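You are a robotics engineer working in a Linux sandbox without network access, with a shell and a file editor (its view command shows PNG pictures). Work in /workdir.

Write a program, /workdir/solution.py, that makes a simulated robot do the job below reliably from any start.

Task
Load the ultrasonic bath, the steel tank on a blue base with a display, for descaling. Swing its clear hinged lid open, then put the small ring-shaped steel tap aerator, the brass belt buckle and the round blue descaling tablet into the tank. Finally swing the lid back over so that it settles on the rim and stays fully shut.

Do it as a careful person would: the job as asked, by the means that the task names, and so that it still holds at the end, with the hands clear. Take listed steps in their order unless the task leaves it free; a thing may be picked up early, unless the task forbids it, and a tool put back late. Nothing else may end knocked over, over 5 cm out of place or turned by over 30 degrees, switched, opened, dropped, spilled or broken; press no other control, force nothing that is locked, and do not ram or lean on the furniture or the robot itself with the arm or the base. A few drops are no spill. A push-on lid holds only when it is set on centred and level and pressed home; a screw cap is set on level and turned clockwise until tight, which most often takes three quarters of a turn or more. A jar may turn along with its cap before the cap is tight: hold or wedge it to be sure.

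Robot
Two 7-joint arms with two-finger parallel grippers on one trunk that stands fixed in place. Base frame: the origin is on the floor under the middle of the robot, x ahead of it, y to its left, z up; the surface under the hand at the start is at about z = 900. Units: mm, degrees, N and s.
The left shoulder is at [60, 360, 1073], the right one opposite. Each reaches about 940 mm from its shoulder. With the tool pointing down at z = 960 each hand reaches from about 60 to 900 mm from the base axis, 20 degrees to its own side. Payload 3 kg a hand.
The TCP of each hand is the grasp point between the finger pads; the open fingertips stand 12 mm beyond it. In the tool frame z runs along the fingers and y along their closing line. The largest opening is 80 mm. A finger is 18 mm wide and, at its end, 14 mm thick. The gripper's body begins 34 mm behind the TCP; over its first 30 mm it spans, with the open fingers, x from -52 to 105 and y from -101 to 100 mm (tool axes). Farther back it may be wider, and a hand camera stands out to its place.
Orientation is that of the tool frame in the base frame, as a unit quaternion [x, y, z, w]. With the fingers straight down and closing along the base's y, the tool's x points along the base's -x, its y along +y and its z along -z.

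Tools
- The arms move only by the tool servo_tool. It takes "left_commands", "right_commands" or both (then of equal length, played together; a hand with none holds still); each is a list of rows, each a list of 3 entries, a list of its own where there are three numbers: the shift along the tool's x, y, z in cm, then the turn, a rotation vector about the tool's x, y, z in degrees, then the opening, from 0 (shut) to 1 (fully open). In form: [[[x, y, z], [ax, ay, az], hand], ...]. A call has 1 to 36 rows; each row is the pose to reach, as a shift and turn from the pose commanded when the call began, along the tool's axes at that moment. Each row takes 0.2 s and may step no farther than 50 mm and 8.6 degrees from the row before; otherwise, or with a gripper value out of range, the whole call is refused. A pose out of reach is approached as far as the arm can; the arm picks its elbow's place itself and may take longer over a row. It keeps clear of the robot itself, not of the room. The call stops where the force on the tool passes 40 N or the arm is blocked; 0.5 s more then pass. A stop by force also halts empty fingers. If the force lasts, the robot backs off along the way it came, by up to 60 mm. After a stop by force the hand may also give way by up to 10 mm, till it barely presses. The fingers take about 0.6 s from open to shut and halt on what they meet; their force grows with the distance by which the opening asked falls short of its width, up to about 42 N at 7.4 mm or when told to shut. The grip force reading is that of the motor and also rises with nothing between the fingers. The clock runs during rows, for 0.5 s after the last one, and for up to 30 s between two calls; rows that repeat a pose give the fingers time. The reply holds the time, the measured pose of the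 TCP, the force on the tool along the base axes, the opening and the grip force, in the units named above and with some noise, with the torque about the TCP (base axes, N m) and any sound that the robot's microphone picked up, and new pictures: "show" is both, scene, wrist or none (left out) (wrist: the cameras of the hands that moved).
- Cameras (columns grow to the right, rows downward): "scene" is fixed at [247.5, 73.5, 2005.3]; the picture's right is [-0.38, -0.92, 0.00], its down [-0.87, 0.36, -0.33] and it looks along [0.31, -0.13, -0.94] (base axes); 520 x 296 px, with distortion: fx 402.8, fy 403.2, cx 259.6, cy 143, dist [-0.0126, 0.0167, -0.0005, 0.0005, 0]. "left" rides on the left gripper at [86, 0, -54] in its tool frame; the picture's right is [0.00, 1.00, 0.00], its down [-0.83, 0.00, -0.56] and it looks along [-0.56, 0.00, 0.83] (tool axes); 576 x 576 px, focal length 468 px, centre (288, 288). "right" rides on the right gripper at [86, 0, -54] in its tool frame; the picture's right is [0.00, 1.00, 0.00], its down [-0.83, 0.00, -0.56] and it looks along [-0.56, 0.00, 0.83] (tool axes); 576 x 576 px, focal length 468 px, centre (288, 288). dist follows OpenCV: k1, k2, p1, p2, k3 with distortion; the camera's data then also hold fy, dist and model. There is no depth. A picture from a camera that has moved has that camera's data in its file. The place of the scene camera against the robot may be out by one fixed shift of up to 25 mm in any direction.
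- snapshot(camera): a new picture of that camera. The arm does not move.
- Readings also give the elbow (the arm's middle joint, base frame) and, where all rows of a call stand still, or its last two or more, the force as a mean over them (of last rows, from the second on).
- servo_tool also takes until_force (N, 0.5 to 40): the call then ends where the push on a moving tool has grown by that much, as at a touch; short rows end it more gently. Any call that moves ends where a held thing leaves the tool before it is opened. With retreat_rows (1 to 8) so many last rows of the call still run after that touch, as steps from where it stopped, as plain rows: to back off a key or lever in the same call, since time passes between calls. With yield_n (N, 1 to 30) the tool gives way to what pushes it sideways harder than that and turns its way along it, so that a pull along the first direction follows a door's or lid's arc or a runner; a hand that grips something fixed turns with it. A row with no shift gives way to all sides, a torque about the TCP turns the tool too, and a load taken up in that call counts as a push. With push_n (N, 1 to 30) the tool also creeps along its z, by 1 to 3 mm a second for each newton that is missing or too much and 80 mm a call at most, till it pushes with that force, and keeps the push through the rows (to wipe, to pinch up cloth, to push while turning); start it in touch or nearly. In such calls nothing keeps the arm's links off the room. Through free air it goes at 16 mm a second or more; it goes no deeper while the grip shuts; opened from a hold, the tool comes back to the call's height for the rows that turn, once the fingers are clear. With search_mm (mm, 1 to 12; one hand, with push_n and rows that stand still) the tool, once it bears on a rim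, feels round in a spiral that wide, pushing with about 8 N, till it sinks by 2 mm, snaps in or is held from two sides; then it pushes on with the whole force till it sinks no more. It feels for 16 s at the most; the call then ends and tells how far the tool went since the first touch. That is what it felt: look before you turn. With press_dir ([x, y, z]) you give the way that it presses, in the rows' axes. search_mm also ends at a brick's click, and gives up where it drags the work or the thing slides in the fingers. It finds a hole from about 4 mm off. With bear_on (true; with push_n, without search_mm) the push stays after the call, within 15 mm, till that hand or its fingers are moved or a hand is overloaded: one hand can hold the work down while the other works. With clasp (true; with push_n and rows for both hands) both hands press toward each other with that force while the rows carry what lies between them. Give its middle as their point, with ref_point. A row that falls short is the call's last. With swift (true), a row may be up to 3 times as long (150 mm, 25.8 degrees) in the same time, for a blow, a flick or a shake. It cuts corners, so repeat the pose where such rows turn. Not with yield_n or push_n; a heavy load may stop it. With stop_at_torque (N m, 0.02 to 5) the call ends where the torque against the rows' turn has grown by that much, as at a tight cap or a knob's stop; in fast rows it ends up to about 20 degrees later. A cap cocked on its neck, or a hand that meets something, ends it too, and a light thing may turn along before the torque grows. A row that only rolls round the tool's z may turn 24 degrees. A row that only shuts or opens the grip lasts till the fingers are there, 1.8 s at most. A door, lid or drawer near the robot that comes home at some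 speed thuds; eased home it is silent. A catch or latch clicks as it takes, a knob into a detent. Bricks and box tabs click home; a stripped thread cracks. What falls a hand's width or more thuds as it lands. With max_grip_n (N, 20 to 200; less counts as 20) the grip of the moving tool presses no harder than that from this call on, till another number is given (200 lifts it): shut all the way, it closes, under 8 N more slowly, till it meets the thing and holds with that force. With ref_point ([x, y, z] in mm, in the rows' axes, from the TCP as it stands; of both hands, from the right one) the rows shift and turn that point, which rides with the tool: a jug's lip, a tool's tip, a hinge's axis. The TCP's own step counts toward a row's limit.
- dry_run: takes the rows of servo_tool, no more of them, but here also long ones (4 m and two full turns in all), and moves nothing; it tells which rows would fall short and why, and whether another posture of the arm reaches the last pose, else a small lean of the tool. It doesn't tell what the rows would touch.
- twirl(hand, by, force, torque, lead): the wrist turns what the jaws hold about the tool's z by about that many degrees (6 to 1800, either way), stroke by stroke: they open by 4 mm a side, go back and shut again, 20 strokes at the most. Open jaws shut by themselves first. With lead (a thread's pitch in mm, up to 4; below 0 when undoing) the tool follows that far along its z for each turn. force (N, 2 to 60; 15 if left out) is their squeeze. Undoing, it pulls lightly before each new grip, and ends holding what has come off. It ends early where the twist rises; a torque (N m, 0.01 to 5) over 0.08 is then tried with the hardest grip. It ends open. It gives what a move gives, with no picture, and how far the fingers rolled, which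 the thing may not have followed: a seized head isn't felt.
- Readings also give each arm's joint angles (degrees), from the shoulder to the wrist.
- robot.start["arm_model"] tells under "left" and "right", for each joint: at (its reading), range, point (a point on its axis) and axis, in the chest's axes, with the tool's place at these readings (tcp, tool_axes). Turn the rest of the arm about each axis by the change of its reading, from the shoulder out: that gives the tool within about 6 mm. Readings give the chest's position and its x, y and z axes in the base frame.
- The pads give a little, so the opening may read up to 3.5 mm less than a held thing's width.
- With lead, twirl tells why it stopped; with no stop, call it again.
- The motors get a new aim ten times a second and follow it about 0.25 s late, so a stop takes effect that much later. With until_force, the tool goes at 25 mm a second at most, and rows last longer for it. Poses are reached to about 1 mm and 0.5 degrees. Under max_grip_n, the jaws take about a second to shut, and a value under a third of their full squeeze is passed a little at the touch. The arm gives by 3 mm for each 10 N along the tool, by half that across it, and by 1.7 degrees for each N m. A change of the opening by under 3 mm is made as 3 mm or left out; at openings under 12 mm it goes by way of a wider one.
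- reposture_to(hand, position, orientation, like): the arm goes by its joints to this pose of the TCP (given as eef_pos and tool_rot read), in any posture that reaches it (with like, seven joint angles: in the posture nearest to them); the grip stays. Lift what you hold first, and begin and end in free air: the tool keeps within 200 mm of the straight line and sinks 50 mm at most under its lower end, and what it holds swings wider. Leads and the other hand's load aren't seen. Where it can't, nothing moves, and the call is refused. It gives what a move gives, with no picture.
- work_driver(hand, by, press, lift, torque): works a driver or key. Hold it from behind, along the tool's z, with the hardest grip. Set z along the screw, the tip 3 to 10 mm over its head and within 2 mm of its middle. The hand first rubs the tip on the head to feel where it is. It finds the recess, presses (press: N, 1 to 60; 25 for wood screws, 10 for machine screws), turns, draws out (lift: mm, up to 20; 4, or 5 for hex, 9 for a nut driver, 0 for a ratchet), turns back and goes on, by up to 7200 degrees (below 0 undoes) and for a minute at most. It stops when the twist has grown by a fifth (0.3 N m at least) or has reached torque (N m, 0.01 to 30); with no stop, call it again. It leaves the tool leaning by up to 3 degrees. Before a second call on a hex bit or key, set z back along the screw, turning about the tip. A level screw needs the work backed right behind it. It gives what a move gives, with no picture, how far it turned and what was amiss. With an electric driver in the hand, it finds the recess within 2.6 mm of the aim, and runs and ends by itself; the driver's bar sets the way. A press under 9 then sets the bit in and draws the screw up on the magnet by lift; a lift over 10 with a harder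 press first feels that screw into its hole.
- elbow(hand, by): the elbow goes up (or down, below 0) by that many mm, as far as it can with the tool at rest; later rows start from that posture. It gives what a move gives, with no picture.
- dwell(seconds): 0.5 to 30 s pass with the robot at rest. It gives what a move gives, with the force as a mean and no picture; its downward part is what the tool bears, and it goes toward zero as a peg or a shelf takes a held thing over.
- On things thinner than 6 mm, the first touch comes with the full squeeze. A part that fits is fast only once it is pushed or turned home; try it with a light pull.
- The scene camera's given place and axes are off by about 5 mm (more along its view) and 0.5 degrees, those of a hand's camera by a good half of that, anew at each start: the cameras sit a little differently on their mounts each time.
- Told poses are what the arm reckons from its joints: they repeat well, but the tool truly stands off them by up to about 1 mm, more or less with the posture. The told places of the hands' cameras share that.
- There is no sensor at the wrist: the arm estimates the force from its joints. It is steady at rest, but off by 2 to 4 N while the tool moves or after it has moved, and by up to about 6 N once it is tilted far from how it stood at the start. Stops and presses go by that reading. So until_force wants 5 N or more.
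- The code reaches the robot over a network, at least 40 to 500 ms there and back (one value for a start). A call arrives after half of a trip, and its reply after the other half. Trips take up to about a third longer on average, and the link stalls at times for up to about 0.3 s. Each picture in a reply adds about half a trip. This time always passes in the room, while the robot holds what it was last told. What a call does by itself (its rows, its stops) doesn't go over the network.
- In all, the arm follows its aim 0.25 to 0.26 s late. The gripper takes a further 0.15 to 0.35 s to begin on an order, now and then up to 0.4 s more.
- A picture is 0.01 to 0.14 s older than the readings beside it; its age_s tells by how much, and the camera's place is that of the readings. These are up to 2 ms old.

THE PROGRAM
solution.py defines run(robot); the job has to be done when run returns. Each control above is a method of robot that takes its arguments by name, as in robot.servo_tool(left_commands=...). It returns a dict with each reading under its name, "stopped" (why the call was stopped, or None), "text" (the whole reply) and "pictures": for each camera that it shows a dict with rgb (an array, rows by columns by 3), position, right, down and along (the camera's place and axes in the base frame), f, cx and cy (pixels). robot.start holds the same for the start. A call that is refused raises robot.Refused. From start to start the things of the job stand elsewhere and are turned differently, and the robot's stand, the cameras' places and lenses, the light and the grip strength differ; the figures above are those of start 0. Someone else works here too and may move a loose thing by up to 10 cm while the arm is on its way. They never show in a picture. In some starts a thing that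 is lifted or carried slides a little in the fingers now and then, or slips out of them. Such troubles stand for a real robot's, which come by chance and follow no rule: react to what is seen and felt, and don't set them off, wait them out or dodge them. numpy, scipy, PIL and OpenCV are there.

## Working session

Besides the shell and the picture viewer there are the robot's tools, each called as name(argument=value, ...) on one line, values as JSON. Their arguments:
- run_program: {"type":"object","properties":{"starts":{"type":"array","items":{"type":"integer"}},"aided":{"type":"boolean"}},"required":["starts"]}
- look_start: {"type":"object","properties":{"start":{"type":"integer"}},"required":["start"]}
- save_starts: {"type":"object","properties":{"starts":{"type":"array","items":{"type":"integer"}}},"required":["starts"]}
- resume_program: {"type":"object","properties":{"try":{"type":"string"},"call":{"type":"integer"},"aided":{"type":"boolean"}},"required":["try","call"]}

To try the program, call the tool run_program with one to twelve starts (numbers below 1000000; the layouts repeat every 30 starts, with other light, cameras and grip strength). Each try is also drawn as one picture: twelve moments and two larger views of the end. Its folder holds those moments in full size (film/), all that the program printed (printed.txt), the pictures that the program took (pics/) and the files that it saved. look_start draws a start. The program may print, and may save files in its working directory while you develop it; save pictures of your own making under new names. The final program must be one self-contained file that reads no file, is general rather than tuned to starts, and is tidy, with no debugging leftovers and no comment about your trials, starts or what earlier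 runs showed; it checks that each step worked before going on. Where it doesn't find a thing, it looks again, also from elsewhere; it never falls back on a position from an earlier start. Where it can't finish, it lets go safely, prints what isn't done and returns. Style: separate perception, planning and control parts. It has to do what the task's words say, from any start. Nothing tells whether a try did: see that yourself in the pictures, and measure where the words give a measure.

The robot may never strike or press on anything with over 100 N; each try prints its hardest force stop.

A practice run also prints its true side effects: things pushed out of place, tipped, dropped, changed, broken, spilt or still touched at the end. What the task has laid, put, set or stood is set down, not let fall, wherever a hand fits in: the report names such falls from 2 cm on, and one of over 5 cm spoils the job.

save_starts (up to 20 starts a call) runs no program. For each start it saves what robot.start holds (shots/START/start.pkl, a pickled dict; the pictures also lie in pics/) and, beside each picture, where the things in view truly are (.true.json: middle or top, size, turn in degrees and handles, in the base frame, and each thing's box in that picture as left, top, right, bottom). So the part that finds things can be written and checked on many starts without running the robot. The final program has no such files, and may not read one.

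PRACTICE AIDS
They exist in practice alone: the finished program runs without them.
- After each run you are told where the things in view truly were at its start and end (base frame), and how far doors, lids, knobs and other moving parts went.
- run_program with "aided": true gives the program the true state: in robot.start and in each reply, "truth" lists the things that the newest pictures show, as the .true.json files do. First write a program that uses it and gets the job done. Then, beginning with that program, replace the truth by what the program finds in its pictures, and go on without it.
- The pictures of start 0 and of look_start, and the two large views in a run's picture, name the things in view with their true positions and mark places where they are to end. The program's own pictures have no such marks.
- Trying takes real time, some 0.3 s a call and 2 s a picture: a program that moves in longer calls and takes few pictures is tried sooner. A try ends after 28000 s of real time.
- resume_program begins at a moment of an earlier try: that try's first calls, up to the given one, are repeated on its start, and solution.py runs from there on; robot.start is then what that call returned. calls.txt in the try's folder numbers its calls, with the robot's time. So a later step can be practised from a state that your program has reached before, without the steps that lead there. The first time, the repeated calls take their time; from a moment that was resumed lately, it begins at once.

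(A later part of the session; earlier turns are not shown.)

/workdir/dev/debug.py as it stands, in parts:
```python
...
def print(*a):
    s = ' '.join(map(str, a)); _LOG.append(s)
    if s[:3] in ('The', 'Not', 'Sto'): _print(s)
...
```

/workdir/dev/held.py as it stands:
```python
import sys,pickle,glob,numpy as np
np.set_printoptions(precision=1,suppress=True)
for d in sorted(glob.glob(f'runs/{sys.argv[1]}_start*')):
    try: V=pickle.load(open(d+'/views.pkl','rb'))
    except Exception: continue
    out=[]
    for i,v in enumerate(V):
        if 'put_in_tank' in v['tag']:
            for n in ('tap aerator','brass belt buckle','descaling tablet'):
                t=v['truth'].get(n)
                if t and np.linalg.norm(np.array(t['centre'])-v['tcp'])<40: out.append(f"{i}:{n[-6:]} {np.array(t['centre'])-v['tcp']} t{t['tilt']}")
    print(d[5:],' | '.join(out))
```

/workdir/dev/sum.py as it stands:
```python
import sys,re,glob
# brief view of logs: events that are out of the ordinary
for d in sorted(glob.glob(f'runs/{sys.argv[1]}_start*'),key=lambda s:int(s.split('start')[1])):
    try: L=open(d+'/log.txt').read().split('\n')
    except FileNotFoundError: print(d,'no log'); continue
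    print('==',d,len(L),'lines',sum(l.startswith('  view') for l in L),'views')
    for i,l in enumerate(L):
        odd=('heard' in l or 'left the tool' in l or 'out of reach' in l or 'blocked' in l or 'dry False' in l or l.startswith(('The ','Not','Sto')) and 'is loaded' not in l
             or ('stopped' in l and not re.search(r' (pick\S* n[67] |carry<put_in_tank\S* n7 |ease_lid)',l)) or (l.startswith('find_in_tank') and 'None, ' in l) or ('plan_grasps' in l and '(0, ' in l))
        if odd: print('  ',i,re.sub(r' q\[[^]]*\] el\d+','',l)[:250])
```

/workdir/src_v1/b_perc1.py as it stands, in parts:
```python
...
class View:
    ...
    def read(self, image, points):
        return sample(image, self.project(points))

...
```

run_program(starts=[30,31,32,33,35,36,37,44], aided=true)

```text
start 30: the program ran to its end; ended at 260 s after 111 calls; force stops 0; side effects: none; picture: runs/012_start30/film.png
truly, at the start (base frame, mm): ultrasonic bath lid middle [745.0, 80.0, 1041.0], turned to -0.0 degrees (shut 0.0, open 105.0); tap aerator middle [782.0, 240.0, 908.0], turned 102.0 degrees; ultrasonic bath top [750.0, 80.0, 954.0], turned -90.0 degrees; brass belt buckle middle [561.0, 100.0, 904.0], turned -70.0 degrees; descaling tablet middle [415.0, -225.0, 908.0], turned 170.0 degrees; battery charger refresh button middle [575.0, -200.0, 925.0], slid to -0.0 (shut 0.0, open 3.0)
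truly, at the end (base frame, mm): ultrasonic bath lid middle [743.0, 80.0, 1041.0], turned to -0.0 degrees (shut 0.0, open 105.0); tap aerator middle [722.0, 138.0, 962.0], turned 178.0 degrees; ultrasonic bath top [748.0, 80.0, 954.0], turned -90.0 degrees; brass belt buckle middle [732.0, 34.0, 958.0], turned -90.0 degrees; descaling tablet middle [755.0, 113.0, 962.0], turned 172.0 degrees; wind-up torch crank middle [567.0, -558.0, 966.0], turned to 0.0 degrees (shut 0.0, open 360.0); sponge middle [550.0, 350.0, 916.0]; battery tester button middle [576.0, -334.0, 927.0], slid to -0.0 (shut 0.0, open 3.0); nail brush middle [510.0, 560.0, 917.0], turned -75.0 degrees; wind-up torch switch switch middle [609.0, -501.0, 941.0], turned to -0.0 degrees (shut 0.0, open 20.0); battery tester middle [610.0, -360.0, 919.0], turned -90.0 degrees; wind-up torch middle [601.0, -535.0, 920.0], turned -104.0 degrees; battery charger refresh button middle [575.0, -200.0, 925.0], slid to -0.0 (shut 0.0, open 3.0); yellow duster middle [387.0, 118.0, 901.0], its own corners [[256.0, 235.0, 901.0], [268.0, -4.0, 901.0], [510.0, 6.0, 901.0], [498.0, 245.0, 901.0]], 100% lying open
truly, parts that move: ultrasonic bath lid turns from 0 (shut) to 105 (open) degrees: -0 at the start, -0 to 101.7 on the way, -0 at the end; battery charger refresh button slides from 0 (shut) to 3 (open) mm: -0 at the start, -0 to -0 on the way, -0 at the end; battery tester button slides from 0 (shut) to 3 (open) mm: -0 at the start, -0 to -0 on the way, -0 at the end; wind-up torch switch switch turns from 0 (shut) to 20 (open) degrees: -0 at the start, -0 to -0 on the way, -0 at the end; ultrasonic bath time button slides from 0 (shut) to 3 (open) mm: -0 at the start, -0 to -0 on the way, -0 at the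 end; ultrasonic bath start button slides from 0 (shut) to 3 (open) mm: -0 at the start, -0 to -0 on the way, -0 at the end; tea towel holder bottom arm turns from 0 (shut) to 80 (open) degrees: 8 at the start, 8 to 8 on the way, 8 at the end; crank washer crank turns from 0 (shut) to 360 (open) degrees: 0 at the start, 0 to 0 on the way, 0 at the end
The bath is loaded and its lid is shut.

start 31: the program ran to its end; ended at 232 s after 112 calls; force stops 0; side effects: none; picture: runs/012_start31/film.png
truly, at the start (base frame, mm): ultrasonic bath lid middle [745.0, 80.0, 1041.0], turned to -0.0 degrees (shut 0.0, open 105.0); tap aerator middle [466.0, 269.0, 908.0], turned -39.0 degrees; ultrasonic bath top [750.0, 80.0, 954.0], turned -90.0 degrees; brass belt buckle middle [559.0, 162.0, 904.0], turned 18.0 degrees; descaling tablet middle [339.0, -128.0, 908.0], turned 134.0 degrees; battery charger refresh button middle [575.0, -200.0, 925.0], slid to -0.0 (shut 0.0, open 3.0); ultrasonic bath start button middle [652.0, 10.0, 946.0], slid to -0.0 (shut 0.0, open 3.0); ultrasonic bath time button middle [652.0, 150.0, 946.0], slid to -0.0 (shut 0.0, open 3.0); battery charger middle [630.0, -200.0, 918.0], turned -90.0 degrees; sponge middle [550.0, 350.0, 916.0]
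truly, at the end (base frame, mm): ultrasonic bath lid middle [741.0, 81.0, 1041.0], turned to -0.0 degrees (shut 0.0, open 105.0); tap aerator middle [720.0, 138.0, 962.0], turned -134.0 degrees; ultrasonic bath top [746.0, 81.0, 954.0], turned -90.0 degrees; brass belt buckle middle [731.0, 33.0, 958.0], turned -2.0 degrees; descaling tablet middle [750.0, 115.0, 962.0], turned 135.0 degrees; wind-up torch crank middle [568.0, -558.0, 966.0], turned to 0.0 degrees (shut 0.0, open 360.0); sponge middle [550.0, 350.0, 916.0]; battery tester button middle [576.0, -334.0, 927.0], slid to -0.0 (shut 0.0, open 3.0); nail brush middle [510.0, 560.0, 917.0], turned -75.0 degrees; wind-up torch switch switch middle [609.0, -501.0, 941.0], turned to -0.0 degrees (shut 0.0, open 20.0); battery tester middle [610.0, -360.0, 919.0], turned -90.0 degrees; wind-up torch middle [601.0, -535.0, 920.0], turned -104.0 degrees; battery charger refresh button middle [575.0, -200.0, 925.0], slid to -0.0 (shut 0.0, open 3.0); yellow duster middle [387.0, 119.0, 901.0], its own corners [[256.0, 235.0, 901.0], [268.0, -4.0, 901.0], [510.0, 6.0, 901.0], [498.0, 245.0, 901.0]], 100% lying open
truly, parts that move: ultrasonic bath lid turns from 0 (shut) to 105 (open) degrees: -0 at the start, -0 to 101.9 on the way, -0 at the end; battery charger refresh button slides from 0 (shut) to 3 (open) mm: -0 at the start, -0 to -0 on the way, -0 at the end; ultrasonic bath start button slides from 0 (shut) to 3 (open) mm: -0 at the start, -0 to -0 on the way, -0 at the end; ultrasonic bath time button slides from 0 (shut) to 3 (open) mm: -0 at the start, -0 to -0 on the way, -0 at the end; battery tester button slides from 0 (shut) to 3 (open) mm: -0 at the start, -0 to -0 on the way, -0 at the end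; wind-up torch switch switch turns from 0 (shut) to 20 (open) degrees: -0 at the start, -0 to -0 on the way, -0 at the end; left top drawer slides from 0 (shut) to 380 (open) mm: 0 at the start, 0 to 0 on the way, 0 at the end; tea towel holder bottom arm turns from 0 (shut) to 80 (open) degrees: 8 at the start, 8 to 8 on the way, 8 at the end
The bath is loaded and its lid is shut.

start 32: the program ran to its end; ended at 226 s after 109 calls; force stops 0; side effects: none; picture: runs/012_start32/film.png
truly, at the start (base frame, mm): ultrasonic bath lid middle [745.0, 80.0, 1041.0], turned to -0.0 degrees (shut 0.0, open 105.0); tap aerator middle [645.0, 260.0, 908.0], turned 170.0 degrees; brass belt buckle middle [560.0, 114.0, 904.0], turned -16.0 degrees; descaling tablet middle [301.0, -26.0, 908.0], turned 178.0 degrees; battery charger refresh button middle [575.0, -200.0, 925.0], slid to -0.0 (shut 0.0, open 3.0); ultrasonic bath start button middle [652.0, 10.0, 946.0], slid to -0.0 (shut 0.0, open 3.0); battery charger middle [630.0, -200.0, 918.0], turned -90.0 degrees
truly, at the end (base frame, mm): ultrasonic bath lid middle [742.0, 83.0, 1041.0], turned to -0.0 degrees (shut 0.0, open 105.0); tap aerator middle [721.0, 142.0, 962.0], turned -97.0 degrees; brass belt buckle middle [733.0, 38.0, 958.0], turned -1.0 degrees; descaling tablet middle [750.0, 117.0, 962.0], turned 103.0 degrees; wind-up torch crank middle [568.0, -558.0, 966.0], turned to 0.0 degrees (shut 0.0, open 360.0); sponge middle [550.0, 350.0, 916.0]; battery tester button middle [576.0, -334.0, 927.0], slid to -0.0 (shut 0.0, open 3.0); nail brush middle [510.0, 560.0, 917.0], turned -75.0 degrees; wind-up torch switch switch middle [609.0, -501.0, 941.0],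 turned to -0.0 degrees (shut 0.0, open 20.0); battery tester middle [610.0, -360.0, 919.0], turned -90.0 degrees; wind-up torch middle [601.0, -535.0, 920.0], turned -104.0 degrees; battery charger refresh button middle [575.0, -200.0, 925.0], slid to -0.0 (shut 0.0, open 3.0); yellow duster middle [387.0, 119.0, 901.0], its own corners [[256.0, 235.0, 901.0], [268.0, -4.0, 901.0], [510.0, 6.0, 901.0], [498.0, 245.0, 901.0]], 100% lying open
truly, parts that move: ultrasonic bath lid turns from 0 (shut) to 105 (open) degrees: -0 at the start, -0 to 101.9 on the way, -0 at the end; battery charger refresh button slides from 0 (shut) to 3 (open) mm: -0 at the start, -0 to -0 on the way, -0 at the end; ultrasonic bath start button slides from 0 (shut) to 3 (open) mm: -0 at the start, -0 to -0 on the way, -0 at the end; battery tester button slides from 0 (shut) to 3 (open) mm: -0 at the start, -0 to -0 on the way, -0 at the end; wind-up torch switch switch turns from 0 (shut) to 20 (open) degrees: -0 at the start, -0 to -0 on the way, -0 at the end; ultrasonic bath time button slides from 0 (shut) to 3 (open) mm: -0 at the start, -0 to -0 on the way, -0 at the end; left top drawer slides from 0 (shut) to 380 (open) mm: 0 at the start, 0 to 0 on the way, 0 at the end; tea towel holder bottom arm turns from 0 (shut) to 80 (open) degrees: 8 at the start, 8 to 8 on the way, 8 at the end
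The bath is loaded and its lid is shut.

start 33: the program ran to its end; ended at 307 s after 199 calls; force stops 0; side effects: none; picture: runs/012_start33/film.png
truly, at the start (base frame, mm): ultrasonic bath lid middle [745.0, 80.0, 1041.0], turned to -0.0 degrees (shut 0.0, open 105.0); tap aerator middle [658.0, 240.0, 908.0], turned 88.0 degrees; ultrasonic bath top [750.0, 80.0, 954.0], turned -90.0 degrees; brass belt buckle middle [425.0, -43.0, 904.0], turned -170.0 degrees; descaling tablet middle [535.0, -108.0, 908.0], turned -120.0 degrees
truly, at the end (base frame, mm): ultrasonic bath lid middle [837.0, 80.0, 1126.0], turned to 101.1 degrees (shut 0.0, open 105.0); tap aerator middle [723.0, 135.0, 962.0], turned 156.0 degrees; ultrasonic bath top [750.0, 80.0, 954.0], turned -90.0 degrees; brass belt buckle middle [729.0, 32.0, 958.0], turned -90.0 degrees; descaling tablet middle [754.0, 112.0, 962.0], turned -50.0 degrees; ultrasonic bath start button middle [652.0, 9.0, 946.0], slid to -0.0 (shut 0.0, open 3.0); ultrasonic bath middle [732.0, 79.0, 968.0], turned -90.0 degrees; ultrasonic bath time button middle [652.0, 149.0, 946.0], slid to -0.0 (shut 0.0, open 3.0); shower rose middle [560.0, 0.0, 908.0], turned -50.0 degrees; battery charger middle [630.0, -200.0, 918.0], turned -90.0 degrees; ultrasonic bath cord middle [952.0, 95.0, 963.0]; ultrasonic bath plug middle [1035.0, 120.0, 1119.0], turned -90.0 degrees; sponge middle [550.0, 350.0, 916.0]; nail brush middle [510.0, 560.0, 917.0], turned -75.0 degrees; battery charger cord middle [896.0, -194.0, 945.0]; green rechargeable battery middle [779.0, -258.0, 911.0], turned -90.0 degrees
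truly, parts that move: ultrasonic bath lid turns from 0 (shut) to 105 (open) degrees: -0 at the start, -0 to 101.1 on the way, 101.1 at the end; battery charger refresh button slides from 0 (shut) to 3 (open) mm: -0 at the start, -0 to -0 on the way, -0 at the end; battery tester button slides from 0 (shut) to 3 (open) mm: -0 at the start, -0 to -0 on the way, -0 at the end; wind-up torch switch switch turns from 0 (shut) to 20 (open) degrees: -0 at the start, -0 to -0 on the way, -0 at the end; ultrasonic bath start button slides from 0 (shut) to 3 (open) mm: -0 at the start, -0 to -0 on the way, -0 at the end; ultrasonic bath time button slides from 0 (shut) to 3 (open) mm: -0 at the start, -0 to -0 on the way, -0 at the end; left top drawer slides from 0 (shut) to 380 (open) mm: 0 at the start, 0 to 0 on the way, 0 at the end; crank washer crank turns from 0 (shut) to 360 (open) degrees: 0 at the start, 0 to 0 on the way, 0 at the end
Not done: shut the lid.

start 35: the program ran to its end; ended at 258 s after 112 calls; force stops 1, the hardest at 40 N; side effects: none; picture: runs/012_start35/film.png
truly, at the start (base frame, mm): ultrasonic bath lid middle [795.0, -20.0, 1041.0], turned to -0.0 degrees (shut 0.0, open 105.0); tap aerator middle [585.0, 92.0, 908.0], turned 170.0 degrees; ultrasonic bath top [800.0, -20.0, 954.0], turned -90.0 degrees; brass belt buckle middle [604.0, 9.0, 904.0], turned -46.0 degrees; descaling tablet middle [533.0, -333.0, 908.0], turned 86.0 degrees
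truly, at the end (base frame, mm): ultrasonic bath lid middle [799.0, -14.0, 1041.0], turned to -0.0 degrees (shut 0.0, open 105.0); tap aerator middle [785.0, -77.0, 962.0], turned 166.0 degrees; ultrasonic bath top [804.0, -14.0, 954.0], turned -89.0 degrees; brass belt buckle middle [794.0, 21.0, 958.0], turned -27.0 degrees; descaling tablet middle [811.0, -46.0, 962.0], turned 85.0 degrees; battery tester button middle [626.0, -434.0, 927.0], slid to -0.0 (shut 0.0, open 3.0); battery charger refresh button middle [625.0, -300.0, 925.0], slid to -0.0 (shut 0.0, open 3.0); sponge middle [600.0, 250.0, 916.0]; battery tester middle [660.0, -460.0, 919.0], turned -90.0 degrees; wind-up torch crank middle [618.0, -658.0, 966.0], turned to 0.0 degrees (shut 0.0, open 360.0)
truly, parts that move: ultrasonic bath lid turns from 0 (shut) to 105 (open) degrees: -0 at the start, -0 to 101 on the way, -0 at the end; battery tester button slides from 0 (shut) to 3 (open) mm: -0 at the start, -0 to -0 on the way, -0 at the end; battery charger refresh button slides from 0 (shut) to 3 (open) mm: -0 at the start, -0 to -0 on the way, -0 at the end; wind-up torch crank turns from 0 (shut) to 360 (open) degrees: 0 at the start, 0 to 0 on the way, 0 at the end; ultrasonic bath start button slides from 0 (shut) to 3 (open) mm: -0 at the start, -0 to -0 on the way, -0 at the end; ultrasonic bath time button slides from 0 (shut) to 3 (open) mm: -0 at the start, -0 to -0 on the way, -0 at the end; left top drawer slides from 0 (shut) to 380 (open) mm: 0 at the start, 0 to 0 on the way, 0 at the end; crank washer crank turns from 0 (shut) to 360 (open) degrees: 0 at the start, 0 to 0 on the way, 0 at the end
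The bath is loaded and its lid is shut.

start 36: the program ran to its end; ended at 280 s after 117 calls; force stops 0; side effects: none; picture: runs/012_start36/film.png
truly, at the start (base frame, mm): ultrasonic bath lid middle [695.0, 30.0, 1041.0], turned to -0.0 degrees (shut 0.0, open 105.0); tap aerator middle [534.0, 155.0, 908.0], turned 80.0 degrees; ultrasonic bath top [700.0, 30.0, 954.0], turned -90.0 degrees; brass belt buckle middle [533.0, 67.0, 904.0], turned 74.0 degrees; descaling tablet middle [460.0, -178.0, 908.0], turned -52.0 degrees
truly, at the end (base frame, mm): ultrasonic bath lid middle [688.0, 36.0, 1041.0], turned to -0.0 degrees (shut 0.0, open 105.0); tap aerator middle [668.0, 92.0, 962.0], turned -29.0 degrees; ultrasonic bath top [693.0, 36.0, 954.0], turned -89.0 degrees; brass belt buckle middle [677.0, -10.0, 958.0], turned 89.0 degrees; descaling tablet middle [695.0, 70.0, 962.0], turned -51.0 degrees; battery tester button middle [526.0, -384.0, 927.0], slid to -0.0 (shut 0.0, open 3.0); nail brush middle [460.0, 510.0, 917.0], turned -75.0 degrees; sponge middle [500.0, 300.0, 916.0]; wind-up torch crank middle [517.0, -608.0, 966.0], turned to 0.0 degrees (shut 0.0, open 360.0); battery tester middle [560.0, -410.0, 919.0], turned -90.0 degrees; wind-up torch switch switch middle [559.0, -551.0, 941.0], turned to -0.0 degrees (shut 0.0, open 20.0); battery charger refresh button middle [525.0, -250.0, 925.0], slid to -0.0 (shut 0.0, open 3.0); wind-up torch middle [551.0, -585.0, 920.0], turned -104.0 degrees; battery charger middle [580.0, -250.0, 918.0], turned -90.0 degrees
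truly, parts that move: ultrasonic bath lid turns from 0 (shut) to 105 (open) degrees: -0 at the start, -0 to 102.2 on the way, -0 at the end; battery charger refresh button slides from 0 (shut) to 3 (open) mm: -0 at the start, -0 to -0 on the way, -0 at the end; battery tester button slides from 0 (shut) to 3 (open) mm: -0 at the start, -0 to -0 on the way, -0 at the end; ultrasonic bath time button slides from 0 (shut) to 3 (open) mm: -0 at the start, -0 to -0 on the way, -0 at the end; ultrasonic bath start button slides from 0 (shut) to 3 (open) mm: -0 at the start, -0 to -0 on the way, -0 at the end; crank washer crank turns from 0 (shut) to 360 (open) degrees: 0 at the start, 0 to 0 on the way, 0 at the end; wind-up torch crank turns from 0 (shut) to 360 (open) degrees: 0 at the start, 0 to 0 on the way, 0 at the end; wind-up torch switch switch turns from 0 (shut) to 20 (open) degrees: -0 at the start, -0 to -0 on the way, -0 at the end
The bath is loaded and its lid is shut.

start 37: the program ran to its end; ended at 274 s after 116 calls; force stops 0; side effects: none; picture: runs/012_start37/film.png
truly, at the start (base frame, mm): ultrasonic bath lid middle [745.0, 30.0, 1041.0], turned to -0.0 degrees (shut 0.0, open 105.0); tap aerator middle [536.0, 179.0, 908.0], turned 27.0 degrees; ultrasonic bath top [750.0, 30.0, 954.0], turned -90.0 degrees; brass belt buckle middle [559.0, 76.0, 904.0], turned 68.0 degrees; descaling tablet middle [434.0, -294.0, 908.0], turned 157.0 degrees; battery charger refresh button middle [575.0, -250.0, 925.0], slid to -0.0 (shut 0.0, open 3.0); battery charger middle [630.0, -250.0, 918.0], turned -90.0 degrees; ultrasonic bath start button middle [652.0, -40.0, 946.0], slid to -0.0 (shut 0.0, open 3.0)
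truly, at the end (base frame, mm): ultrasonic bath lid middle [741.0, 31.0, 1041.0], turned to -0.0 degrees (shut 0.0, open 105.0); tap aerator middle [723.0, 87.0, 962.0], turned -3.0 degrees; ultrasonic bath top [746.0, 31.0, 954.0], turned -90.0 degrees; brass belt buckle middle [729.0, -16.0, 958.0], turned 90.0 degrees; descaling tablet middle [749.0, 62.0, 962.0], turned 157.0 degrees; battery tester button middle [576.0, -384.0, 927.0], slid to -0.0 (shut 0.0, open 3.0); sponge middle [550.0, 300.0, 916.0]; wind-up torch crank middle [567.0, -608.0, 966.0], turned to 0.0 degrees (shut 0.0, open 360.0); battery tester middle [610.0, -410.0, 919.0], turned -90.0 degrees; battery charger refresh button middle [575.0, -250.0, 925.0], slid to -0.0 (shut 0.0, open 3.0); wind-up torch switch switch middle [609.0, -551.0, 941.0], turned to -0.0 degrees (shut 0.0, open 20.0); wind-up torch middle [601.0, -585.0, 920.0], turned -104.0 degrees; battery charger middle [630.0, -250.0, 918.0], turned -90.0 degrees
truly, parts that move: ultrasonic bath lid turns from 0 (shut) to 105 (open) degrees: -0 at the start, -0 to 101.7 on the way, -0 at the end; battery charger refresh button slides from 0 (shut) to 3 (open) mm: -0 at the start, -0 to -0 on the way, -0 at the end; ultrasonic bath start button slides from 0 (shut) to 3 (open) mm: -0 at the start, -0 to -0 on the way, -0 at the end; battery tester button slides from 0 (shut) to 3 (open) mm: -0 at the start, -0 to -0 on the way, -0 at the end; ultrasonic bath time button slides from 0 (shut) to 3 (open) mm: -0 at the start, -0 to -0 on the way, -0 at the end; crank washer crank turns from 0 (shut) to 360 (open) degrees: 0 at the start, 0 to 0 on the way, 0 at the end; wind-up torch crank turns from 0 (shut) to 360 (open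) degrees: 0 at the start, 0 to 0 on the way, 0 at the end; wind-up torch switch switch turns from 0 (shut) to 20 (open) degrees: -0 at the start, -0 to -0 on the way, -0 at the end
The bath is loaded and its lid is shut.

start 44: the program ran to its end; ended at 250 s after 116 calls; force stops 0; side effects: none; picture: runs/012_start44/film.png
truly, at the start (base frame, mm): ultrasonic bath lid middle [745.0, 30.0, 1041.0], turned to -0.0 degrees (shut 0.0, open 105.0); tap aerator middle [617.0, 214.0, 908.0], turned -38.0 degrees; brass belt buckle middle [578.0, 63.0, 904.0], turned -86.0 degrees; descaling tablet middle [463.0, -104.0, 908.0], turned 117.0 degrees
truly, at the end (base frame, mm): ultrasonic bath lid middle [745.0, 28.0, 1041.0], turned to -0.0 degrees (shut 0.0, open 105.0); brass belt buckle middle [734.0, -21.0, 958.0], turned -89.0 degrees; descaling tablet middle [752.0, 61.0, 962.0], turned 43.0 degrees; nail brush middle [510.0, 510.0, 917.0], turned -75.0 degrees; battery tester button middle [576.0, -384.0, 927.0], slid to -0.0 (shut 0.0, open 3.0); sponge middle [550.0, 300.0, 916.0]; wind-up torch crank middle [568.0, -608.0, 966.0], turned to 0.0 degrees (shut 0.0, open 360.0); battery tester middle [610.0, -410.0, 919.0], turned -90.0 degrees; battery charger refresh button middle [575.0, -250.0, 925.0], slid to -0.0 (shut 0.0, open 3.0); wind-up torch switch switch middle [609.0, -551.0, 941.0], turned to -0.0 degrees (shut 0.0, open 20.0); wind-up torch middle [601.0, -585.0, 920.0], turned -104.0 degrees; battery charger middle [630.0, -250.0, 918.0], turned -90.0 degrees
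truly, parts that move: ultrasonic bath lid turns from 0 (shut) to 105 (open) degrees: -0 at the start, -0 to 101.9 on the way, -0 at the end; battery charger refresh button slides from 0 (shut) to 3 (open) mm: -0 at the start, -0 to -0 on the way, -0 at the end; battery tester button slides from 0 (shut) to 3 (open) mm: -0 at the start, -0 to -0 on the way, -0 at the end; wind-up torch crank turns from 0 (shut) to 360 (open) degrees: 0 at the start, 0 to 0 on the way, 0 at the end; wind-up torch switch switch turns from 0 (shut) to 20 (open) degrees: -0 at the start, -0 to -0 on the way, -0 at the end; ultrasonic bath start button slides from 0 (shut) to 3 (open) mm: -0 at the start, -0 to -0 on the way, -0 at the end; ultrasonic bath time button slides from 0 (shut) to 3 (open) mm: -0 at the start, -0 to -0 on the way, -0 at the end; crank washer crank turns from 0 (shut) to 360 (open) degrees: 0 at the start, 0 to 0 on the way, 0 at the end
The bath is loaded and its lid is shut.
```

```bash
cd /workdir; sed -i 's/carry<put_in_tank\\S\* n7 /carry<put_in_tank\\S* n\\d+ XX/' dev/sum.py; python dev/sum.py 012 | cut -c1-230 | head -60; python dev/held.py 012; grep -n "swing_lid\|measure_lid" runs/012_start33/log.txt | sed -n '12,32p' | cut -c1-250
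```

```text
== runs/012_start30 152 lines 22 views
   141   t244 l ease_lid_down<move_tab<swing_lid n4 [ 657.9   79.6 1048.5] [-0. 45.  0.] F[-1.3, 1.1, 4.3] w59.8 ['heard: thud']
== runs/012_start31 153 lines 22 views
   48   t70 l carry<put_in_tank<load n10 [725.  127.3 978.4] [ 0. -0. 24.] F[-1.1, 0.6, 0.7] w23.0 ["stopped in row 10 (left hand): the force on the tool changed by as much as was asked; the commanded pose now lies on the row's li
   142   t218 l ease_lid_down<move_tab<swing_lid n5 [ 660.1   80.2 1051.2] [ 1. 46. -0.] F[2.4, -0.6, 7.4] w59.9 ['heard: thud']
== runs/012_start32 150 lines 22 views
   139   t212 l ease_lid_down<move_tab<swing_lid n4 [ 659.4   82.4 1049.7] [ 0. 45.  0.] F[0.7, 0.6, 4.2] w59.8 ['heard: thud']
== runs/012_start33 289 lines 56 views
   130   t207 r withdraw<load n6 [ 730.8  111.3 1120.8] [ 0. 11. 15.] F[-0.3, 0.7, -0.3] w79.9 ['right hand out of reach, approached as far as the arm can: row 1 (row 1: joint 4 at its end (1 is at the shoulder); short by 14.0 mm 
   131   t210 r look_from<seen_in_tank<load n14 [ 705.2   73.7 1134. ] [76.  4. -8.] F[-0.7, 1.0, 0.0] w79.9 ['right hand out of reach, approached as far as the arm can: row 12 (row 12: joint 4 at its end (1 is at the shoulder); s
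   134   t212 r withdraw<seen_in_tank<load n13 [ 704.2   75.  1133.9] [76.  4. -8.] F[-1.3, 0.4, 1.6] w79.9 ['right hand out of reach, approached as far as the arm can: row 1 (row 1: joint 4 at its end (1 is at the shoulder); shor
   138   t213 r park<take<swing_lid n16 [ 703.2   73.8 1134.1] [75.  4. -8.] F[-0.8, 1.9, 1.3] w79.9 ['right hand out of reach, approached as far as the arm can: row 1 (row 1: joint 4 at its end (1 is at the shoulder); short by 37
   139   t215 l look_from<bath_views n11 [ 507.7  208.  1181.5] [-0. -0. -0.] F[0.4, -0.9, -1.7] w79.9 ['left hand out of reach, approached as far as the arm can: row 7 (row 7: the arm would meet the other arm; short by 39.0 mm an
   143   t216 l look_from<bath_views n6 [ 507.7  208.  1181.6] [-0. -0. -0.] F[0.3, -1.0, -1.8] w79.9 ['left hand out of reach, approached as far as the arm can: row 1 (row 1: the arm would meet the other arm; short by 36.0 mm and
   148   t220 r look_from<look_round<locate_bath<swing_lid n13 [ 701.4   71.2 1137.5] [75.  3. -8.] F[-0.7, 0.0, -0.2] w79.9 ['right hand out of reach, approached as far as the arm can: row 1 (row 1: joint 4 at its end (1 is at th
   151   t221 r park<take<look_round<locate_bath n16 [ 701.2   70.  1137.5] [75.  3. -8.] F[0.1, 0.4, 0.6] w79.9 ['right hand out of reach, approached as far as the arm can: row 1 (row 1: joint 4 at its end (1 is at the shoulder);
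   155   t225 r park<take<locate_bath<swing_lid n16 [ 700.3   68.9 1138.7] [74.  3. -7.] F[0.2, 1.4, 1.6] w79.9 ['right hand out of reach, approached as far as the arm can: row 1 (row 1: joint 4 at its end (1 is at the shoulder); 
   156   t226 l look_from<bath_views<locate_bath<swing_lid n8 [ 453.5  155.6 1298.8] [  0. -10.   0.] F[-1.8, -0.2, -3.8] w79.9 ['left hand out of reach, approached as far as the arm can: row 2 (row 2: the arm would meet the other
   159   t227 r park<take<swing_lid n16 [ 700.3   66.6 1140. ] [74.  3. -7.] F[-0.6, 1.1, 0.5] w79.9 ['right hand out of reach, approached as far as the arm can: row 1 (row 1: joint 4 at its end (1 is at the shoulder); short by 37
   160   t228 l look_from<bath_views n7 [ 453.4  155.7 1299.2] [  0. -10.   0.] F[-2.2, 0.9, -3.2] w79.9 ['left hand out of reach, approached as far as the arm can: row 1 (row 1: the arm would meet the other arm; short by 37.0 mm 
   164   t229 l look_from<bath_views n5 [ 453.4  155.7 1299.2] [  0. -10.   0.] F[-2.3, 0.9, -3.2] w79.9 ['left hand out of reach, approached as far as the arm can: row 1 (row 1: the arm would meet the other arm; short by 30.0 mm 
   169   t232 r look_from<look_round<locate_bath<swing_lid n12 [ 698.2   64.4 1142.4] [73.  3. -7.] F[0.0, 0.3, 1.7] w79.9 ['right hand out of reach, approached as far as the arm can: row 1 (row 1: joint 4 at its end (1 is at the 
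   172   t234 r park<take<look_round<locate_bath n16 [ 698.4   63.7 1143.5] [73.  3. -7.] F[0.4, -0.4, 0.9] w79.9 ['right hand out of reach, approached as far as the arm can: row 1 (row 1: joint 4 at its end (1 is at the shoulder)
   176   t238 r park<take<locate_bath<swing_lid n16 [ 697.    61.9 1144. ] [72.  2. -6.] F[0.3, 1.4, 1.2] w79.9 ['right hand out of reach, approached as far as the arm can: row 1 (row 1: joint 4 at its end (1 is at the shoulder); 
   177   t239 l look_from<bath_views<locate_bath<swing_lid n8 [ 453.4  156.6 1300.8] [  0. -10.   0.] F[-1.3, -0.5, -2.2] w79.9 ['left hand out of reach, approached as far as the arm can: row 2 (row 2: the arm would meet the other
   180   t240 r park<take<swing_lid n16 [ 697.1   60.8 1144.1] [72.  2. -7.] F[-0.1, -0.3, 1.8] w79.9 ['right hand out of reach, approached as far as the arm can: row 1 (row 1: joint 4 at its end (1 is at the shoulder); short by 3
   181   t241 l look_from<bath_views n7 [ 453.4  156.6 1301. ] [  0. -10.   0.] F[-0.1, -0.3, -2.5] w79.9 ['left hand out of reach, approached as far as the arm can: row 1 (row 1: the arm would meet the other arm; short by 37.0 mm
   185   t242 l look_from<bath_views n5 [ 453.3  156.6 1301. ] [  0. -10.   0.] F[0.0, -0.2, -2.5] w79.9 ['left hand out of reach, approached as far as the arm can: row 1 (row 1: the arm would meet the other arm; short by 30.0 mm 
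   190   t245 r look_from<look_round<locate_bath<swing_lid n12 [ 695.    59.  1147.6] [71.  2. -6.] F[-1.2, 0.0, 0.4] w79.9 ['right hand out of reach, approached as far as the arm can: row 1 (row 1: joint 4 at its end (1 is at the
   193   t247 r park<take<look_round<locate_bath n16 [ 694.    57.1 1148.4] [71.  2. -6.] F[-0.6, 1.9, 0.7] w79.9 ['right hand out of reach, approached as far as the arm can: row 1 (row 1: joint 4 at its end (1 is at the shoulder)
   197   t251 r park<take<locate_bath<swing_lid n15 [ 693.9   55.6 1149.9] [71.  1. -6.] F[-0.9, 0.4, 0.7] w79.9 ['right hand out of reach, approached as far as the arm can: row 1 (row 1: joint 4 at its end (1 is at the shoulder);
   198   t252 l look_from<bath_views<locate_bath<swing_lid n8 [ 452.6  156.5 1300.6] [ -0. -10.   0.] F[0.0, -1.8, -1.8] w79.9 ['left hand out of reach, approached as far as the arm can: row 2 (row 2: the arm would meet the other 
   201   t253 r park<take<swing_lid n15 [ 693.5   54.3 1150.8] [70.  1. -6.] F[-1.2, 0.2, 1.1] w79.9 ['right hand out of reach, approached as far as the arm can: row 1 (row 1: joint 4 at its end (1 is at the shoulder); short by 38
   202   t254 l look_from<bath_views n7 [ 453.5  155.6 1299.4] [ -0. -10.   0.] F[0.9, 0.2, -1.9] w79.9 ['left hand out of reach, approached as far as the arm can: row 1 (row 1: the arm would meet the other arm; short by 36.0 mm a
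   206   t255 l look_from<bath_views n5 [ 453.4  155.8 1299.2] [ -0. -10.   0.] F[1.2, -0.4, -1.5] w79.9 ['left hand out of reach, approached as far as the arm can: row 1 (row 1: the arm would meet the other arm; short by 30.0 mm 
   211   t258 r look_from<look_round<locate_bath<swing_lid n12 [ 690.8   51.4 1153.5] [69.  1. -6.] F[-1.0, 0.7, 0.3] w79.9 ['right hand out of reach, approached as far as the arm can: row 1 (row 1: joint 4 at its end (1 is at the
   214   t260 r park<take<locate_bath<swing_lid n15 [ 691.    50.7 1154. ] [69.  1. -6.] F[-1.6, 0.2, 1.5] w79.9 ['right hand out of reach, approached as far as the arm can: row 1 (row 1: joint 4 at its end (1 is at the shoulder);
   215   t262 l look_from<bath_views<locate_bath<swing_lid n11 [ 530.8  165.1 1165.6] [-0. -0.  0.] F[0.4, 0.9, -1.3] w79.9 ['left hand out of reach, approached as far as the arm can: row 8 (row 8: the arm would meet the other arm
   218   t263 r park<take<swing_lid n15 [ 690.5   49.  1154.5] [69.  1. -5.] F[0.8, 0.1, 0.1] w79.9 ['right hand out of reach, approached as far as the arm can: row 1 (row 1: joint 4 at its end (1 is at the shoulder); short by 38.
   219   t264 l look_from<bath_views n4 [ 531.   164.2 1165.3] [ 0. -0.  0.] F[1.2, 1.0, -1.1] w79.9 ['left hand out of reach, approached as far as the arm can: row 1 (row 1: the arm would meet the other arm; short by 33.0 mm and 
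   223   t265 l look_from<bath_views n6 [ 531.   164.3 1165.1] [ 0. -0.  0.] F[1.4, 1.1, -1.2] w79.9 ['left hand out of reach, approached as far as the arm can: row 1 (row 1: the arm would meet the other arm; short by 32.0 mm and 
   228   t268 r look_from<look_round<locate_bath<swing_lid n12 [ 688.3   47.3 1157.6] [68.  1. -5.] F[-1.1, 1.0, 1.9] w79.9 ['right hand out of reach, approached as far as the arm can: row 1 (row 1: joint 4 at its end (1 is at the
   231   t270 r park<take<locate_bath<swing_lid n15 [ 687.8   46.  1157.7] [68.  1. -5.] F[-0.3, -0.4, 1.0] w79.9 ['right hand out of reach, approached as far as the arm can: row 1 (row 1: joint 4 at its end (1 is at the shoulder)
   232   t272 l look_from<bath_views<locate_bath<swing_lid n11 [ 533.6  163.6 1163.6] [0. 0. 0.] F[2.0, 0.5, -0.1] w79.9 ['left hand out of reach, approached as far as the arm can: row 8 (row 8: the arm would meet the other arm; s
   235   t273 r park<take<swing_lid n15 [ 687.    44.2 1159.4] [67.  1. -5.] F[0.0, -0.4, -0.6] w79.9 ['right hand out of reach, approached as far as the arm can: row 1 (row 1: joint 4 at its end (1 is at the shoulder); short by 3
   236   t274 l look_from<bath_views n4 [ 533.6  162.1 1164. ] [0. 0. 0.] F[1.3, -0.1, 0.6] w79.9 ['left hand out of reach, approached as far as the arm can: row 1 (row 1: the arm would meet the other arm; short by 32.0 mm and 0.0
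   240   t275 l look_from<bath_views n5 [ 533.6  162.2 1164. ] [0. 0. 0.] F[1.4, 0.0, 0.5] w79.9 ['left hand out of reach, approached as far as the arm can: row 1 (row 1: the arm would meet the other arm; short by 40.0 mm and 3.0 
   245   t279 r look_from<look_round<locate_bath<swing_lid n11 [ 685.7   41.7 1162.1] [66.  0. -5.] F[0.0, 0.8, 1.8] w79.9 ['right hand out of reach, approached as far as the arm can: row 1 (row 1: joint 4 at its end (1 is at the 
   248   t280 r park<take<locate_bath<swing_lid n15 [ 684.6   40.7 1163. ] [66.  0. -5.] F[-0.4, 1.3, 0.9] w79.9 ['right hand out of reach, approached as far as the arm can: row 1 (row 1: joint 4 at its end (1 is at the shoulder);
   249   t283 l look_from<bath_views<locate_bath<swing_lid n11 [ 535.6  160.2 1163.1] [ 0. -0.  0.] F[-1.4, 0.7, -0.4] w79.9 ['left hand out of reach, approached as far as the arm can: row 8 (row 8: the arm would meet the other ar
   252   t284 r park<take<swing_lid n15 [ 683.9   39.3 1163.5] [66.  0. -5.] F[-0.6, -0.8, 1.1] w79.9 ['right hand out of reach, approached as far as the arm can: row 1 (row 1: joint 4 at its end (1 is at the shoulder); short by 3
   253   t285 l look_from<bath_views n4 [ 535.6  159.7 1163.1] [ 0. -0.  0.] F[-1.1, -0.2, -0.8] w79.9 ['left hand out of reach, approached as far as the arm can: row 1 (row 1: the arm would meet the other arm; short by 32.0 mm an
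   257   t286 l look_from<bath_views n5 [ 535.6  158.8 1165.1] [ 0. -0.  0.] F[-0.4, -0.6, -1.6] w79.9 ['left hand out of reach, approached as far as the arm can: row 1 (row 1: the arm would meet the other arm; short by 37.0 mm an
   262   t289 r look_from<look_round<locate_bath<swing_lid n11 [ 681.8   37.  1166.2] [65.  0. -4.] F[-0.7, -0.2, 1.8] w79.9 ['right hand out of reach, approached as far as the arm can: row 1 (row 1: joint 4 at its end (1 is at th
   265   t291 r park<take<locate_bath<swing_lid n15 [ 681.4   35.4 1167.6] [64. -0. -4.] F[-1.9, 1.0, 1.5] w79.9 ['right hand out of reach, approached as far as the arm can: row 1 (row 1: joint 4 at its end (1 is at the shoulder);
   266   t293 l look_from<bath_views<locate_bath<swing_lid n11 [ 536.5  156.7 1162.7] [ 0.  0. -0.] F[-0.5, 0.2, -0.6] w79.9 ['left hand out of reach, approached as far as the arm can: row 8 (row 8: the arm would meet the other ar
   269   t294 r park<take<swing_lid n15 [ 681.7   33.7 1168.5] [64. -0. -4.] F[-0.2, 0.1, 0.2] w79.9 ['right hand out of reach, approached as far as the arm can: row 1 (row 1: joint 4 at its end (1 is at the shoulder); short by 36
   270   t295 l look_from<bath_views n4 [ 536.6  156.5 1162.7] [ 0.  0. -0.] F[-0.9, 0.9, -1.6] w79.9 ['left hand out of reach, approached as far as the arm can: row 1 (row 1: the arm would meet the other arm; short by 31.0 mm and
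   274   t296 l look_from<bath_views n5 [ 536.5  155.6 1164.8] [ 0.  0. -0.] F[-0.2, -0.4, -0.9] w79.9 ['left hand out of reach, approached as far as the arm can: row 1 (row 1: the arm would meet the other arm; short by 37.0 mm an
   279   t300 r look_from<look_round<locate_bath<swing_lid n11 [ 679.    32.  1170.7] [63. -1. -4.] F[-0.9, 0.9, 1.4] w79.9 ['right hand out of reach, approached as far as the arm can: row 1 (row 1: joint 4 at its end (1 is at the
012_start30 8:erator [ 0.9  0.2 -8.1] t0 | 12:buckle [ 0.2 -0.4 -8.7] t0 | 16:tablet [ 0.8 -0.7 -8.9] t0
012_start31 8:erator [-1.5  0.8 -9.3] t0 | 12:buckle [ 1.6  1.5 -7.8] t0 | 16:tablet [ 0.3 -0.4 -8.2] t1
012_start32 8:erator [ 0.   0.2 -8.2] t0 | 12:buckle [ 1.6  0.6 -8.1] t0 | 16:tablet [ 1.9 -0.3 -7.9] t0
012_start33 11:erator [ 0.2  0.7 -7.4] t0 | 15:buckle [-1.3 -0.2 -7.3] t2 | 19:tablet [ -0.3   0.1 -14.6] t0
012_start35 9:erator [ 1.   0.9 -8.6] t0 | 13:buckle [ 0.7  1.2 -8.1] t0 | 17:tablet [ 0.  -0.1 -8.8] t0
012_start36 8:erator [-0.6  0.4 -8.7] t0 | 12:buckle [-2.   0.6 -8.5] t1 | 19:tablet [ 0.9 -0.4 -7.3] t0
012_start37 9:erator [ 1.1  0.7 -8.3] t1 | 13:buckle [-1.   0.2 -8. ] t1 | 17:tablet [-0.5 -0.9 -7.9] t1
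012_start44 9:erator [-1.1  0.3 -8.3] t0 | 13:buckle [-0.8  0.5 -8.8] t0 | 17:tablet [-0.3 -0.2 -7.3] t1
139:  t213 r park<take<swing_lid n16 [ 703.2   73.8 1134.1] [75.  4. -8.] F[-0.8, 1.9, 1.3] w79.9 q[ 33  66  23   6 -26 101 -40] el1134 ['right hand out of reach, approached as far as the arm can: row 1 (row 1: joint 4 at its end (1 is at the shoulde
143:measure_lid (0.0s): (None, 101.1)
147:measure_lid (0.0s): (None, 101.1)
149:  t220 r look_from<look_round<locate_bath<swing_lid n13 [ 701.4   71.2 1137.5] [75.  3. -8.] F[-0.7, 0.0, -0.2] w79.9 q[ 33  66  28   6 -31 102 -39] el1137 ['right hand out of reach, approached as far as the arm can: row 1 (row 1: joint 4 at its 
153:  t223 l look_from<look_round<locate_bath<swing_lid n8 [ 429.9  169.7 1329.3] [  0. -11.   0.] F[-2.1, -0.3, 0.3] w79.9 q[  0 -15  20  94   9 111  21] el1398 
156:  t225 r park<take<locate_bath<swing_lid n16 [ 700.3   68.9 1138.7] [74.  3. -7.] F[0.2, 1.4, 1.6] w79.9 q[ 32  66  40   6 -42 102 -38] el1145 ['right hand out of reach, approached as far as the arm can: row 1 (row 1: joint 4 at its end (1 is at 
157:  t226 l look_from<bath_views<locate_bath<swing_lid n8 [ 453.5  155.6 1298.8] [  0. -10.   0.] F[-1.8, -0.2, -3.8] w79.9 q[  0 -13  21  97   8 105  22] el1398 ['left hand out of reach, approached as far as the arm can: row 2 (row 2: the arm would
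160:  t227 r park<take<swing_lid n16 [ 700.3   66.6 1140. ] [74.  3. -7.] F[-0.6, 1.1, 0.5] w79.9 q[ 32  66  44   6 -46 103 -38] el1148 ['right hand out of reach, approached as far as the arm can: row 1 (row 1: joint 4 at its end (1 is at the shoulde
164:measure_lid (0.1s): (None, 101.1)
168:measure_lid (0.1s): (None, 101.1)
170:  t232 r look_from<look_round<locate_bath<swing_lid n12 [ 698.2   64.4 1142.4] [73.  3. -7.] F[0.0, 0.3, 1.7] w79.9 q[ 32  66  50   6 -52 104 -37] el1154 ['right hand out of reach, approached as far as the arm can: row 1 (row 1: joint 4 at its en
174:  t236 l look_from<look_round<locate_bath<swing_lid n8 [ 431.   169.9 1329.4] [  0. -12.   0.] F[-0.8, -2.5, -1.2] w79.9 q[ -1 -15  21  93   9 112  21] el1398 
177:  t238 r park<take<locate_bath<swing_lid n16 [ 697.    61.9 1144. ] [72.  2. -6.] F[0.3, 1.4, 1.2] w79.9 q[ 31  66  58   6 -60 105 -37] el1161 ['right hand out of reach, approached as far as the arm can: row 1 (row 1: joint 4 at its end (1 is at 
178:  t239 l look_from<bath_views<locate_bath<swing_lid n8 [ 453.4  156.6 1300.8] [  0. -10.   0.] F[-1.3, -0.5, -2.2] w79.9 q[ -1 -13  22  96   8 106  22] el1398 ['left hand out of reach, approached as far as the arm can: row 2 (row 2: the arm would
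181:  t240 r park<take<swing_lid n16 [ 697.1   60.8 1144.1] [72.  2. -7.] F[-0.1, -0.3, 1.8] w79.9 q[ 31  66  62   6 -64 105 -36] el1165 ['right hand out of reach, approached as far as the arm can: row 1 (row 1: joint 4 at its end (1 is at the should
185:measure_lid (0.1s): (None, 101.1)
189:measure_lid (0.1s): (None, 101.1)
191:  t245 r look_from<look_round<locate_bath<swing_lid n12 [ 695.    59.  1147.6] [71.  2. -6.] F[-1.2, 0.0, 0.4] w79.9 q[ 31  66  66   6 -67 106 -35] el1171 ['right hand out of reach, approached as far as the arm can: row 1 (row 1: joint 4 at its e
195:  t249 l look_from<look_round<locate_bath<swing_lid n8 [ 429.9  169.6 1329. ] [ -0. -12.   0.] F[-0.1, -2.0, -0.9] w79.9 q[ -2 -15  21  94  10 112  21] el1398 
198:  t251 r park<take<locate_bath<swing_lid n15 [ 693.9   55.6 1149.9] [71.  1. -6.] F[-0.9, 0.4, 0.7] w79.9 q[ 31  66  69   6 -71 107 -35] el1176 ['right hand out of reach, approached as far as the arm can: row 1 (row 1: joint 4 at its end (1 is at
199:  t252 l look_from<bath_views<locate_bath<swing_lid n8 [ 452.6  156.5 1300.6] [ -0. -10.   0.] F[0.0, -1.8, -1.8] w79.9 q[ -1 -13  22  96   9 106  21] el1398 ['left hand out of reach, approached as far as the arm can: row 2 (row 2: the arm would 
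```

```bash
cd /workdir; cat > dev/sum.py <<'E'
import sys,re,glob
# brief view of logs: events that are out of the ordinary
for d in sorted(glob.glob(f'runs/{sys.argv[1]}_start*'),key=lambda s:int(s.split('start')[1])):
    try: L=open(d+'/log.txt').read().split('\n')
    except FileNotFoundError: print(d,'no log'); continue
    print('==',d[5:],len(L),'lines',sum(l.startswith('  view') for l in L),'views'); n=0
    for i,l in enumerate(L):
        usual='changed by as much' in l and (re.search(r' pick\S* n[67] ',l) or 'ease_lid' in l or re.search(r'carry<put_in_tank\S* n\d+ \[[^]]* 9[78]\d',l))
        odd=('heard' in l or 'left the tool' in l or 'out of reach' in l or 'blocked' in l or 'dry False' in l or l.startswith(('The ','Not','Sto')) and 'is loaded' not in l
             or ('stopped' in l and not usual) or (l.startswith('find_in_tank') and 'None, ' in l) or ('plan_grasps' in l and '(0, ' in l))
        if odd and n<8: n+=1; print('  ',i,re.sub(r' q\[[^]]*\] el\d+','',l)[:200])
E
f(){ sed 's/ q\[[^]]*\] el[0-9]*//' | cut -c1-170; }; for s in 30 31 36; do grep "move_tab\|ease_lid\|measure_lid" runs/012_start$s/log.txt | tail -n +8 | f; done; python dev/sum.py 012 | sed -n '/start35/,$p'
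```

```text
measure_lid (0.2s): (102.0, 101.6)
measure_lid (0.1s): (None, 101.7)
measure_lid (0.2s): (104.5, 101.7)
measure_lid (0.2s): (102.75, 101.7)
  t230 l move_tab<swing_lid n4 [ 833.    79.7 1227.3] [ 0. 50. -0.] F[1.7, 0.7, 3.2] w80.0 
  t232 l move_tab<swing_lid n7 [ 855.8   80.1 1209.3] [ 0. 50. -0.] F[1.2, 0.7, 1.9] w80.0 
  t234 l set_fingers<grip<move_tab<swing_lid n3 [ 855.7   79.7 1209.1] [-0. 50. -0.] F[1.2, 0.5, 1.7] w59.8 
  t242 l ease_lid_down<move_tab<swing_lid n36 [ 657.8   79.3 1058.4] [ 0. 46.  0.] F[0.0, 0.6, 3.9] w59.8 
  t244 l ease_lid_down<move_tab<swing_lid n4 [ 657.9   79.6 1048.5] [-0. 45.  0.] F[-1.3, 1.1, 4.3] w59.8 ['heard: thud']
  t246 l ease_lid_down<move_tab<swing_lid n14 [ 657.9   79.6 1048.1] [-0. 45.  0.] F[2.4, 0.8, 3.5] w59.8 ["stopped in row 7 (left hand): the force on the tool changed by
  t248 l ease_lid_down<move_tab<swing_lid n14 [ 658.3   79.8 1048.2] [ 0. 45.  0.] F[2.3, 1.1, 3.3] w59.8 ["stopped in row 7 (left hand): the force on the tool changed by
  t250 l ease_lid_down<move_tab<swing_lid n14 [ 658.3   79.8 1048.2] [ 0. 45.  0.] F[-1.9, 3.0, 4.7] w59.8 ["stopped in row 7 (left hand): the force on the tool changed b
  t252 l set_fingers<move_tab<swing_lid n3 [ 658.7   78.8 1048.9] [ 0. 45. -0.] F[-0.4, -0.5, 5.6] w79.7 
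measure_lid (0.2s): (0.0, -0.0)
measure_lid (0.2s): (102.75, 101.7)
measure_lid (0.1s): (None, 101.8)
measure_lid (0.2s): (104.25, 101.8)
measure_lid (0.2s): (103.0, 101.8)
  t204 l move_tab<swing_lid n4 [ 834.6   80.9 1227.5] [-0. 50.  0.] F[-0.4, 0.9, 2.8] w79.9 
  t206 l move_tab<swing_lid n8 [ 858.    80.8 1208.4] [-0. 50.  0.] F[-0.7, -0.9, 0.9] w79.9 
  t209 l set_fingers<grip<move_tab<swing_lid n3 [ 858.3   81.2 1208.6] [ 0. 50. -0.] F[0.1, 0.0, 1.1] w59.9 
  t216 l ease_lid_down<move_tab<swing_lid n36 [ 660.3   80.4 1059.9] [ 0. 46. -0.] F[1.1, 0.3, 1.9] w59.9 
  t218 l ease_lid_down<move_tab<swing_lid n5 [ 660.1   80.2 1051.2] [ 1. 46. -0.] F[2.4, -0.6, 7.4] w59.9 ['heard: thud']
  t220 l ease_lid_down<move_tab<swing_lid n17 [ 659.7   80.6 1051.5] [ 0. 45.  0.] F[2.6, -1.0, 2.1] w59.9 ["stopped in row 6 (left hand): the force on the tool changed b
  t222 l ease_lid_down<move_tab<swing_lid n17 [ 659.7   80.6 1051.3] [ 0. 45. -0.] F[0.4, -0.6, 1.9] w59.9 ["stopped in row 7 (left hand): the force on the tool changed b
  t224 l ease_lid_down<move_tab<swing_lid n17 [ 659.7   80.6 1051.3] [ 0. 45. -0.] F[-0.6, 1.1, 2.1] w59.9 ["stopped in row 7 (left hand): the force on the tool changed b
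  t225 l set_fingers<move_tab<swing_lid n3 [ 658.8   79.8 1051.1] [-0. 45.  0.] F[-1.3, -0.4, 0.7] w79.9 
measure_lid (0.3s): (-0.25, -0.0)
measure_lid (0.2s): (103.5, 102.1)
measure_lid (0.1s): (None, 102.2)
measure_lid (0.2s): (105.5, 102.2)
measure_lid (0.2s): (103.0, 102.2)
  t249 l move_tab<swing_lid n4 [ 787.7   35.7 1226.3] [ 0. 50.  0.] F[-0.6, -0.7, -1.1] w80.0 
  t251 l move_tab<swing_lid n7 [ 810.4   35.3 1208.5] [ 1. 49.  0.] F[0.9, -0.5, -0.1] w80.0 
  t254 l set_fingers<grip<move_tab<swing_lid n3 [ 811.1   35.  1209.2] [ 1. 50.  0.] F[0.3, -1.4, -0.6] w60.1 
  t262 l ease_lid_down<move_tab<swing_lid n36 [ 613.9   33.8 1059.6] [ 1. 46. -0.] F[5.0, 0.5, 7.5] w59.6 ['heard: thud']
  t263 l ease_lid_down<move_tab<swing_lid n4 [ 613.2   33.8 1058.7] [ 1. 46. -0.] F[1.4, 6.0, 33.1] w59.6 
  t266 l set_fingers<move_tab<swing_lid n3 [ 613.4   33.7 1058.7] [ 1. 46. -0.] F[1.5, -0.2, -1.1] w79.8 
measure_lid (0.2s): (-1.0, -0.0)
== 012_start35 157 lines 23 views
   58   t95 l withdraw<load n8 [ 760.9  -72.8 1120.8] [  0.   6. -27.] F[0.1, -0.9, 1.5] w79.8 ['left hand out of reach, approached as far as the arm can: row 1 (row 1: joint 4 at its end (1 is at the shoul
   59   t97 l look_from<seen_in_tank<load n14 [ 757.9  -56.6 1123.8] [-19.  10. -18.] F[-0.6, -1.0, 0.7] w79.8 ['left hand out of reach, approached as far as the arm can: row 4 (row 4: the arm is stretched;
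   113   t184 r pick<load n7 [ 533.7 -332.   912.6] [-0.  0.  0.] F[1.2, 0.2, -0.1] w57.8 ['stops so far: 1, the hardest at 40 N', 'stopped in row 6 (right hand): the force on the tool passed its limit at 40
== 012_start36 160 lines 25 views
   151   t262 l ease_lid_down<move_tab<swing_lid n36 [ 613.9   33.8 1059.6] [ 1. 46. -0.] F[5.0, 0.5, 7.5] w59.6 ['heard: thud']
== 012_start37 159 lines 23 views
== 012_start44 159 lines 23 views
```

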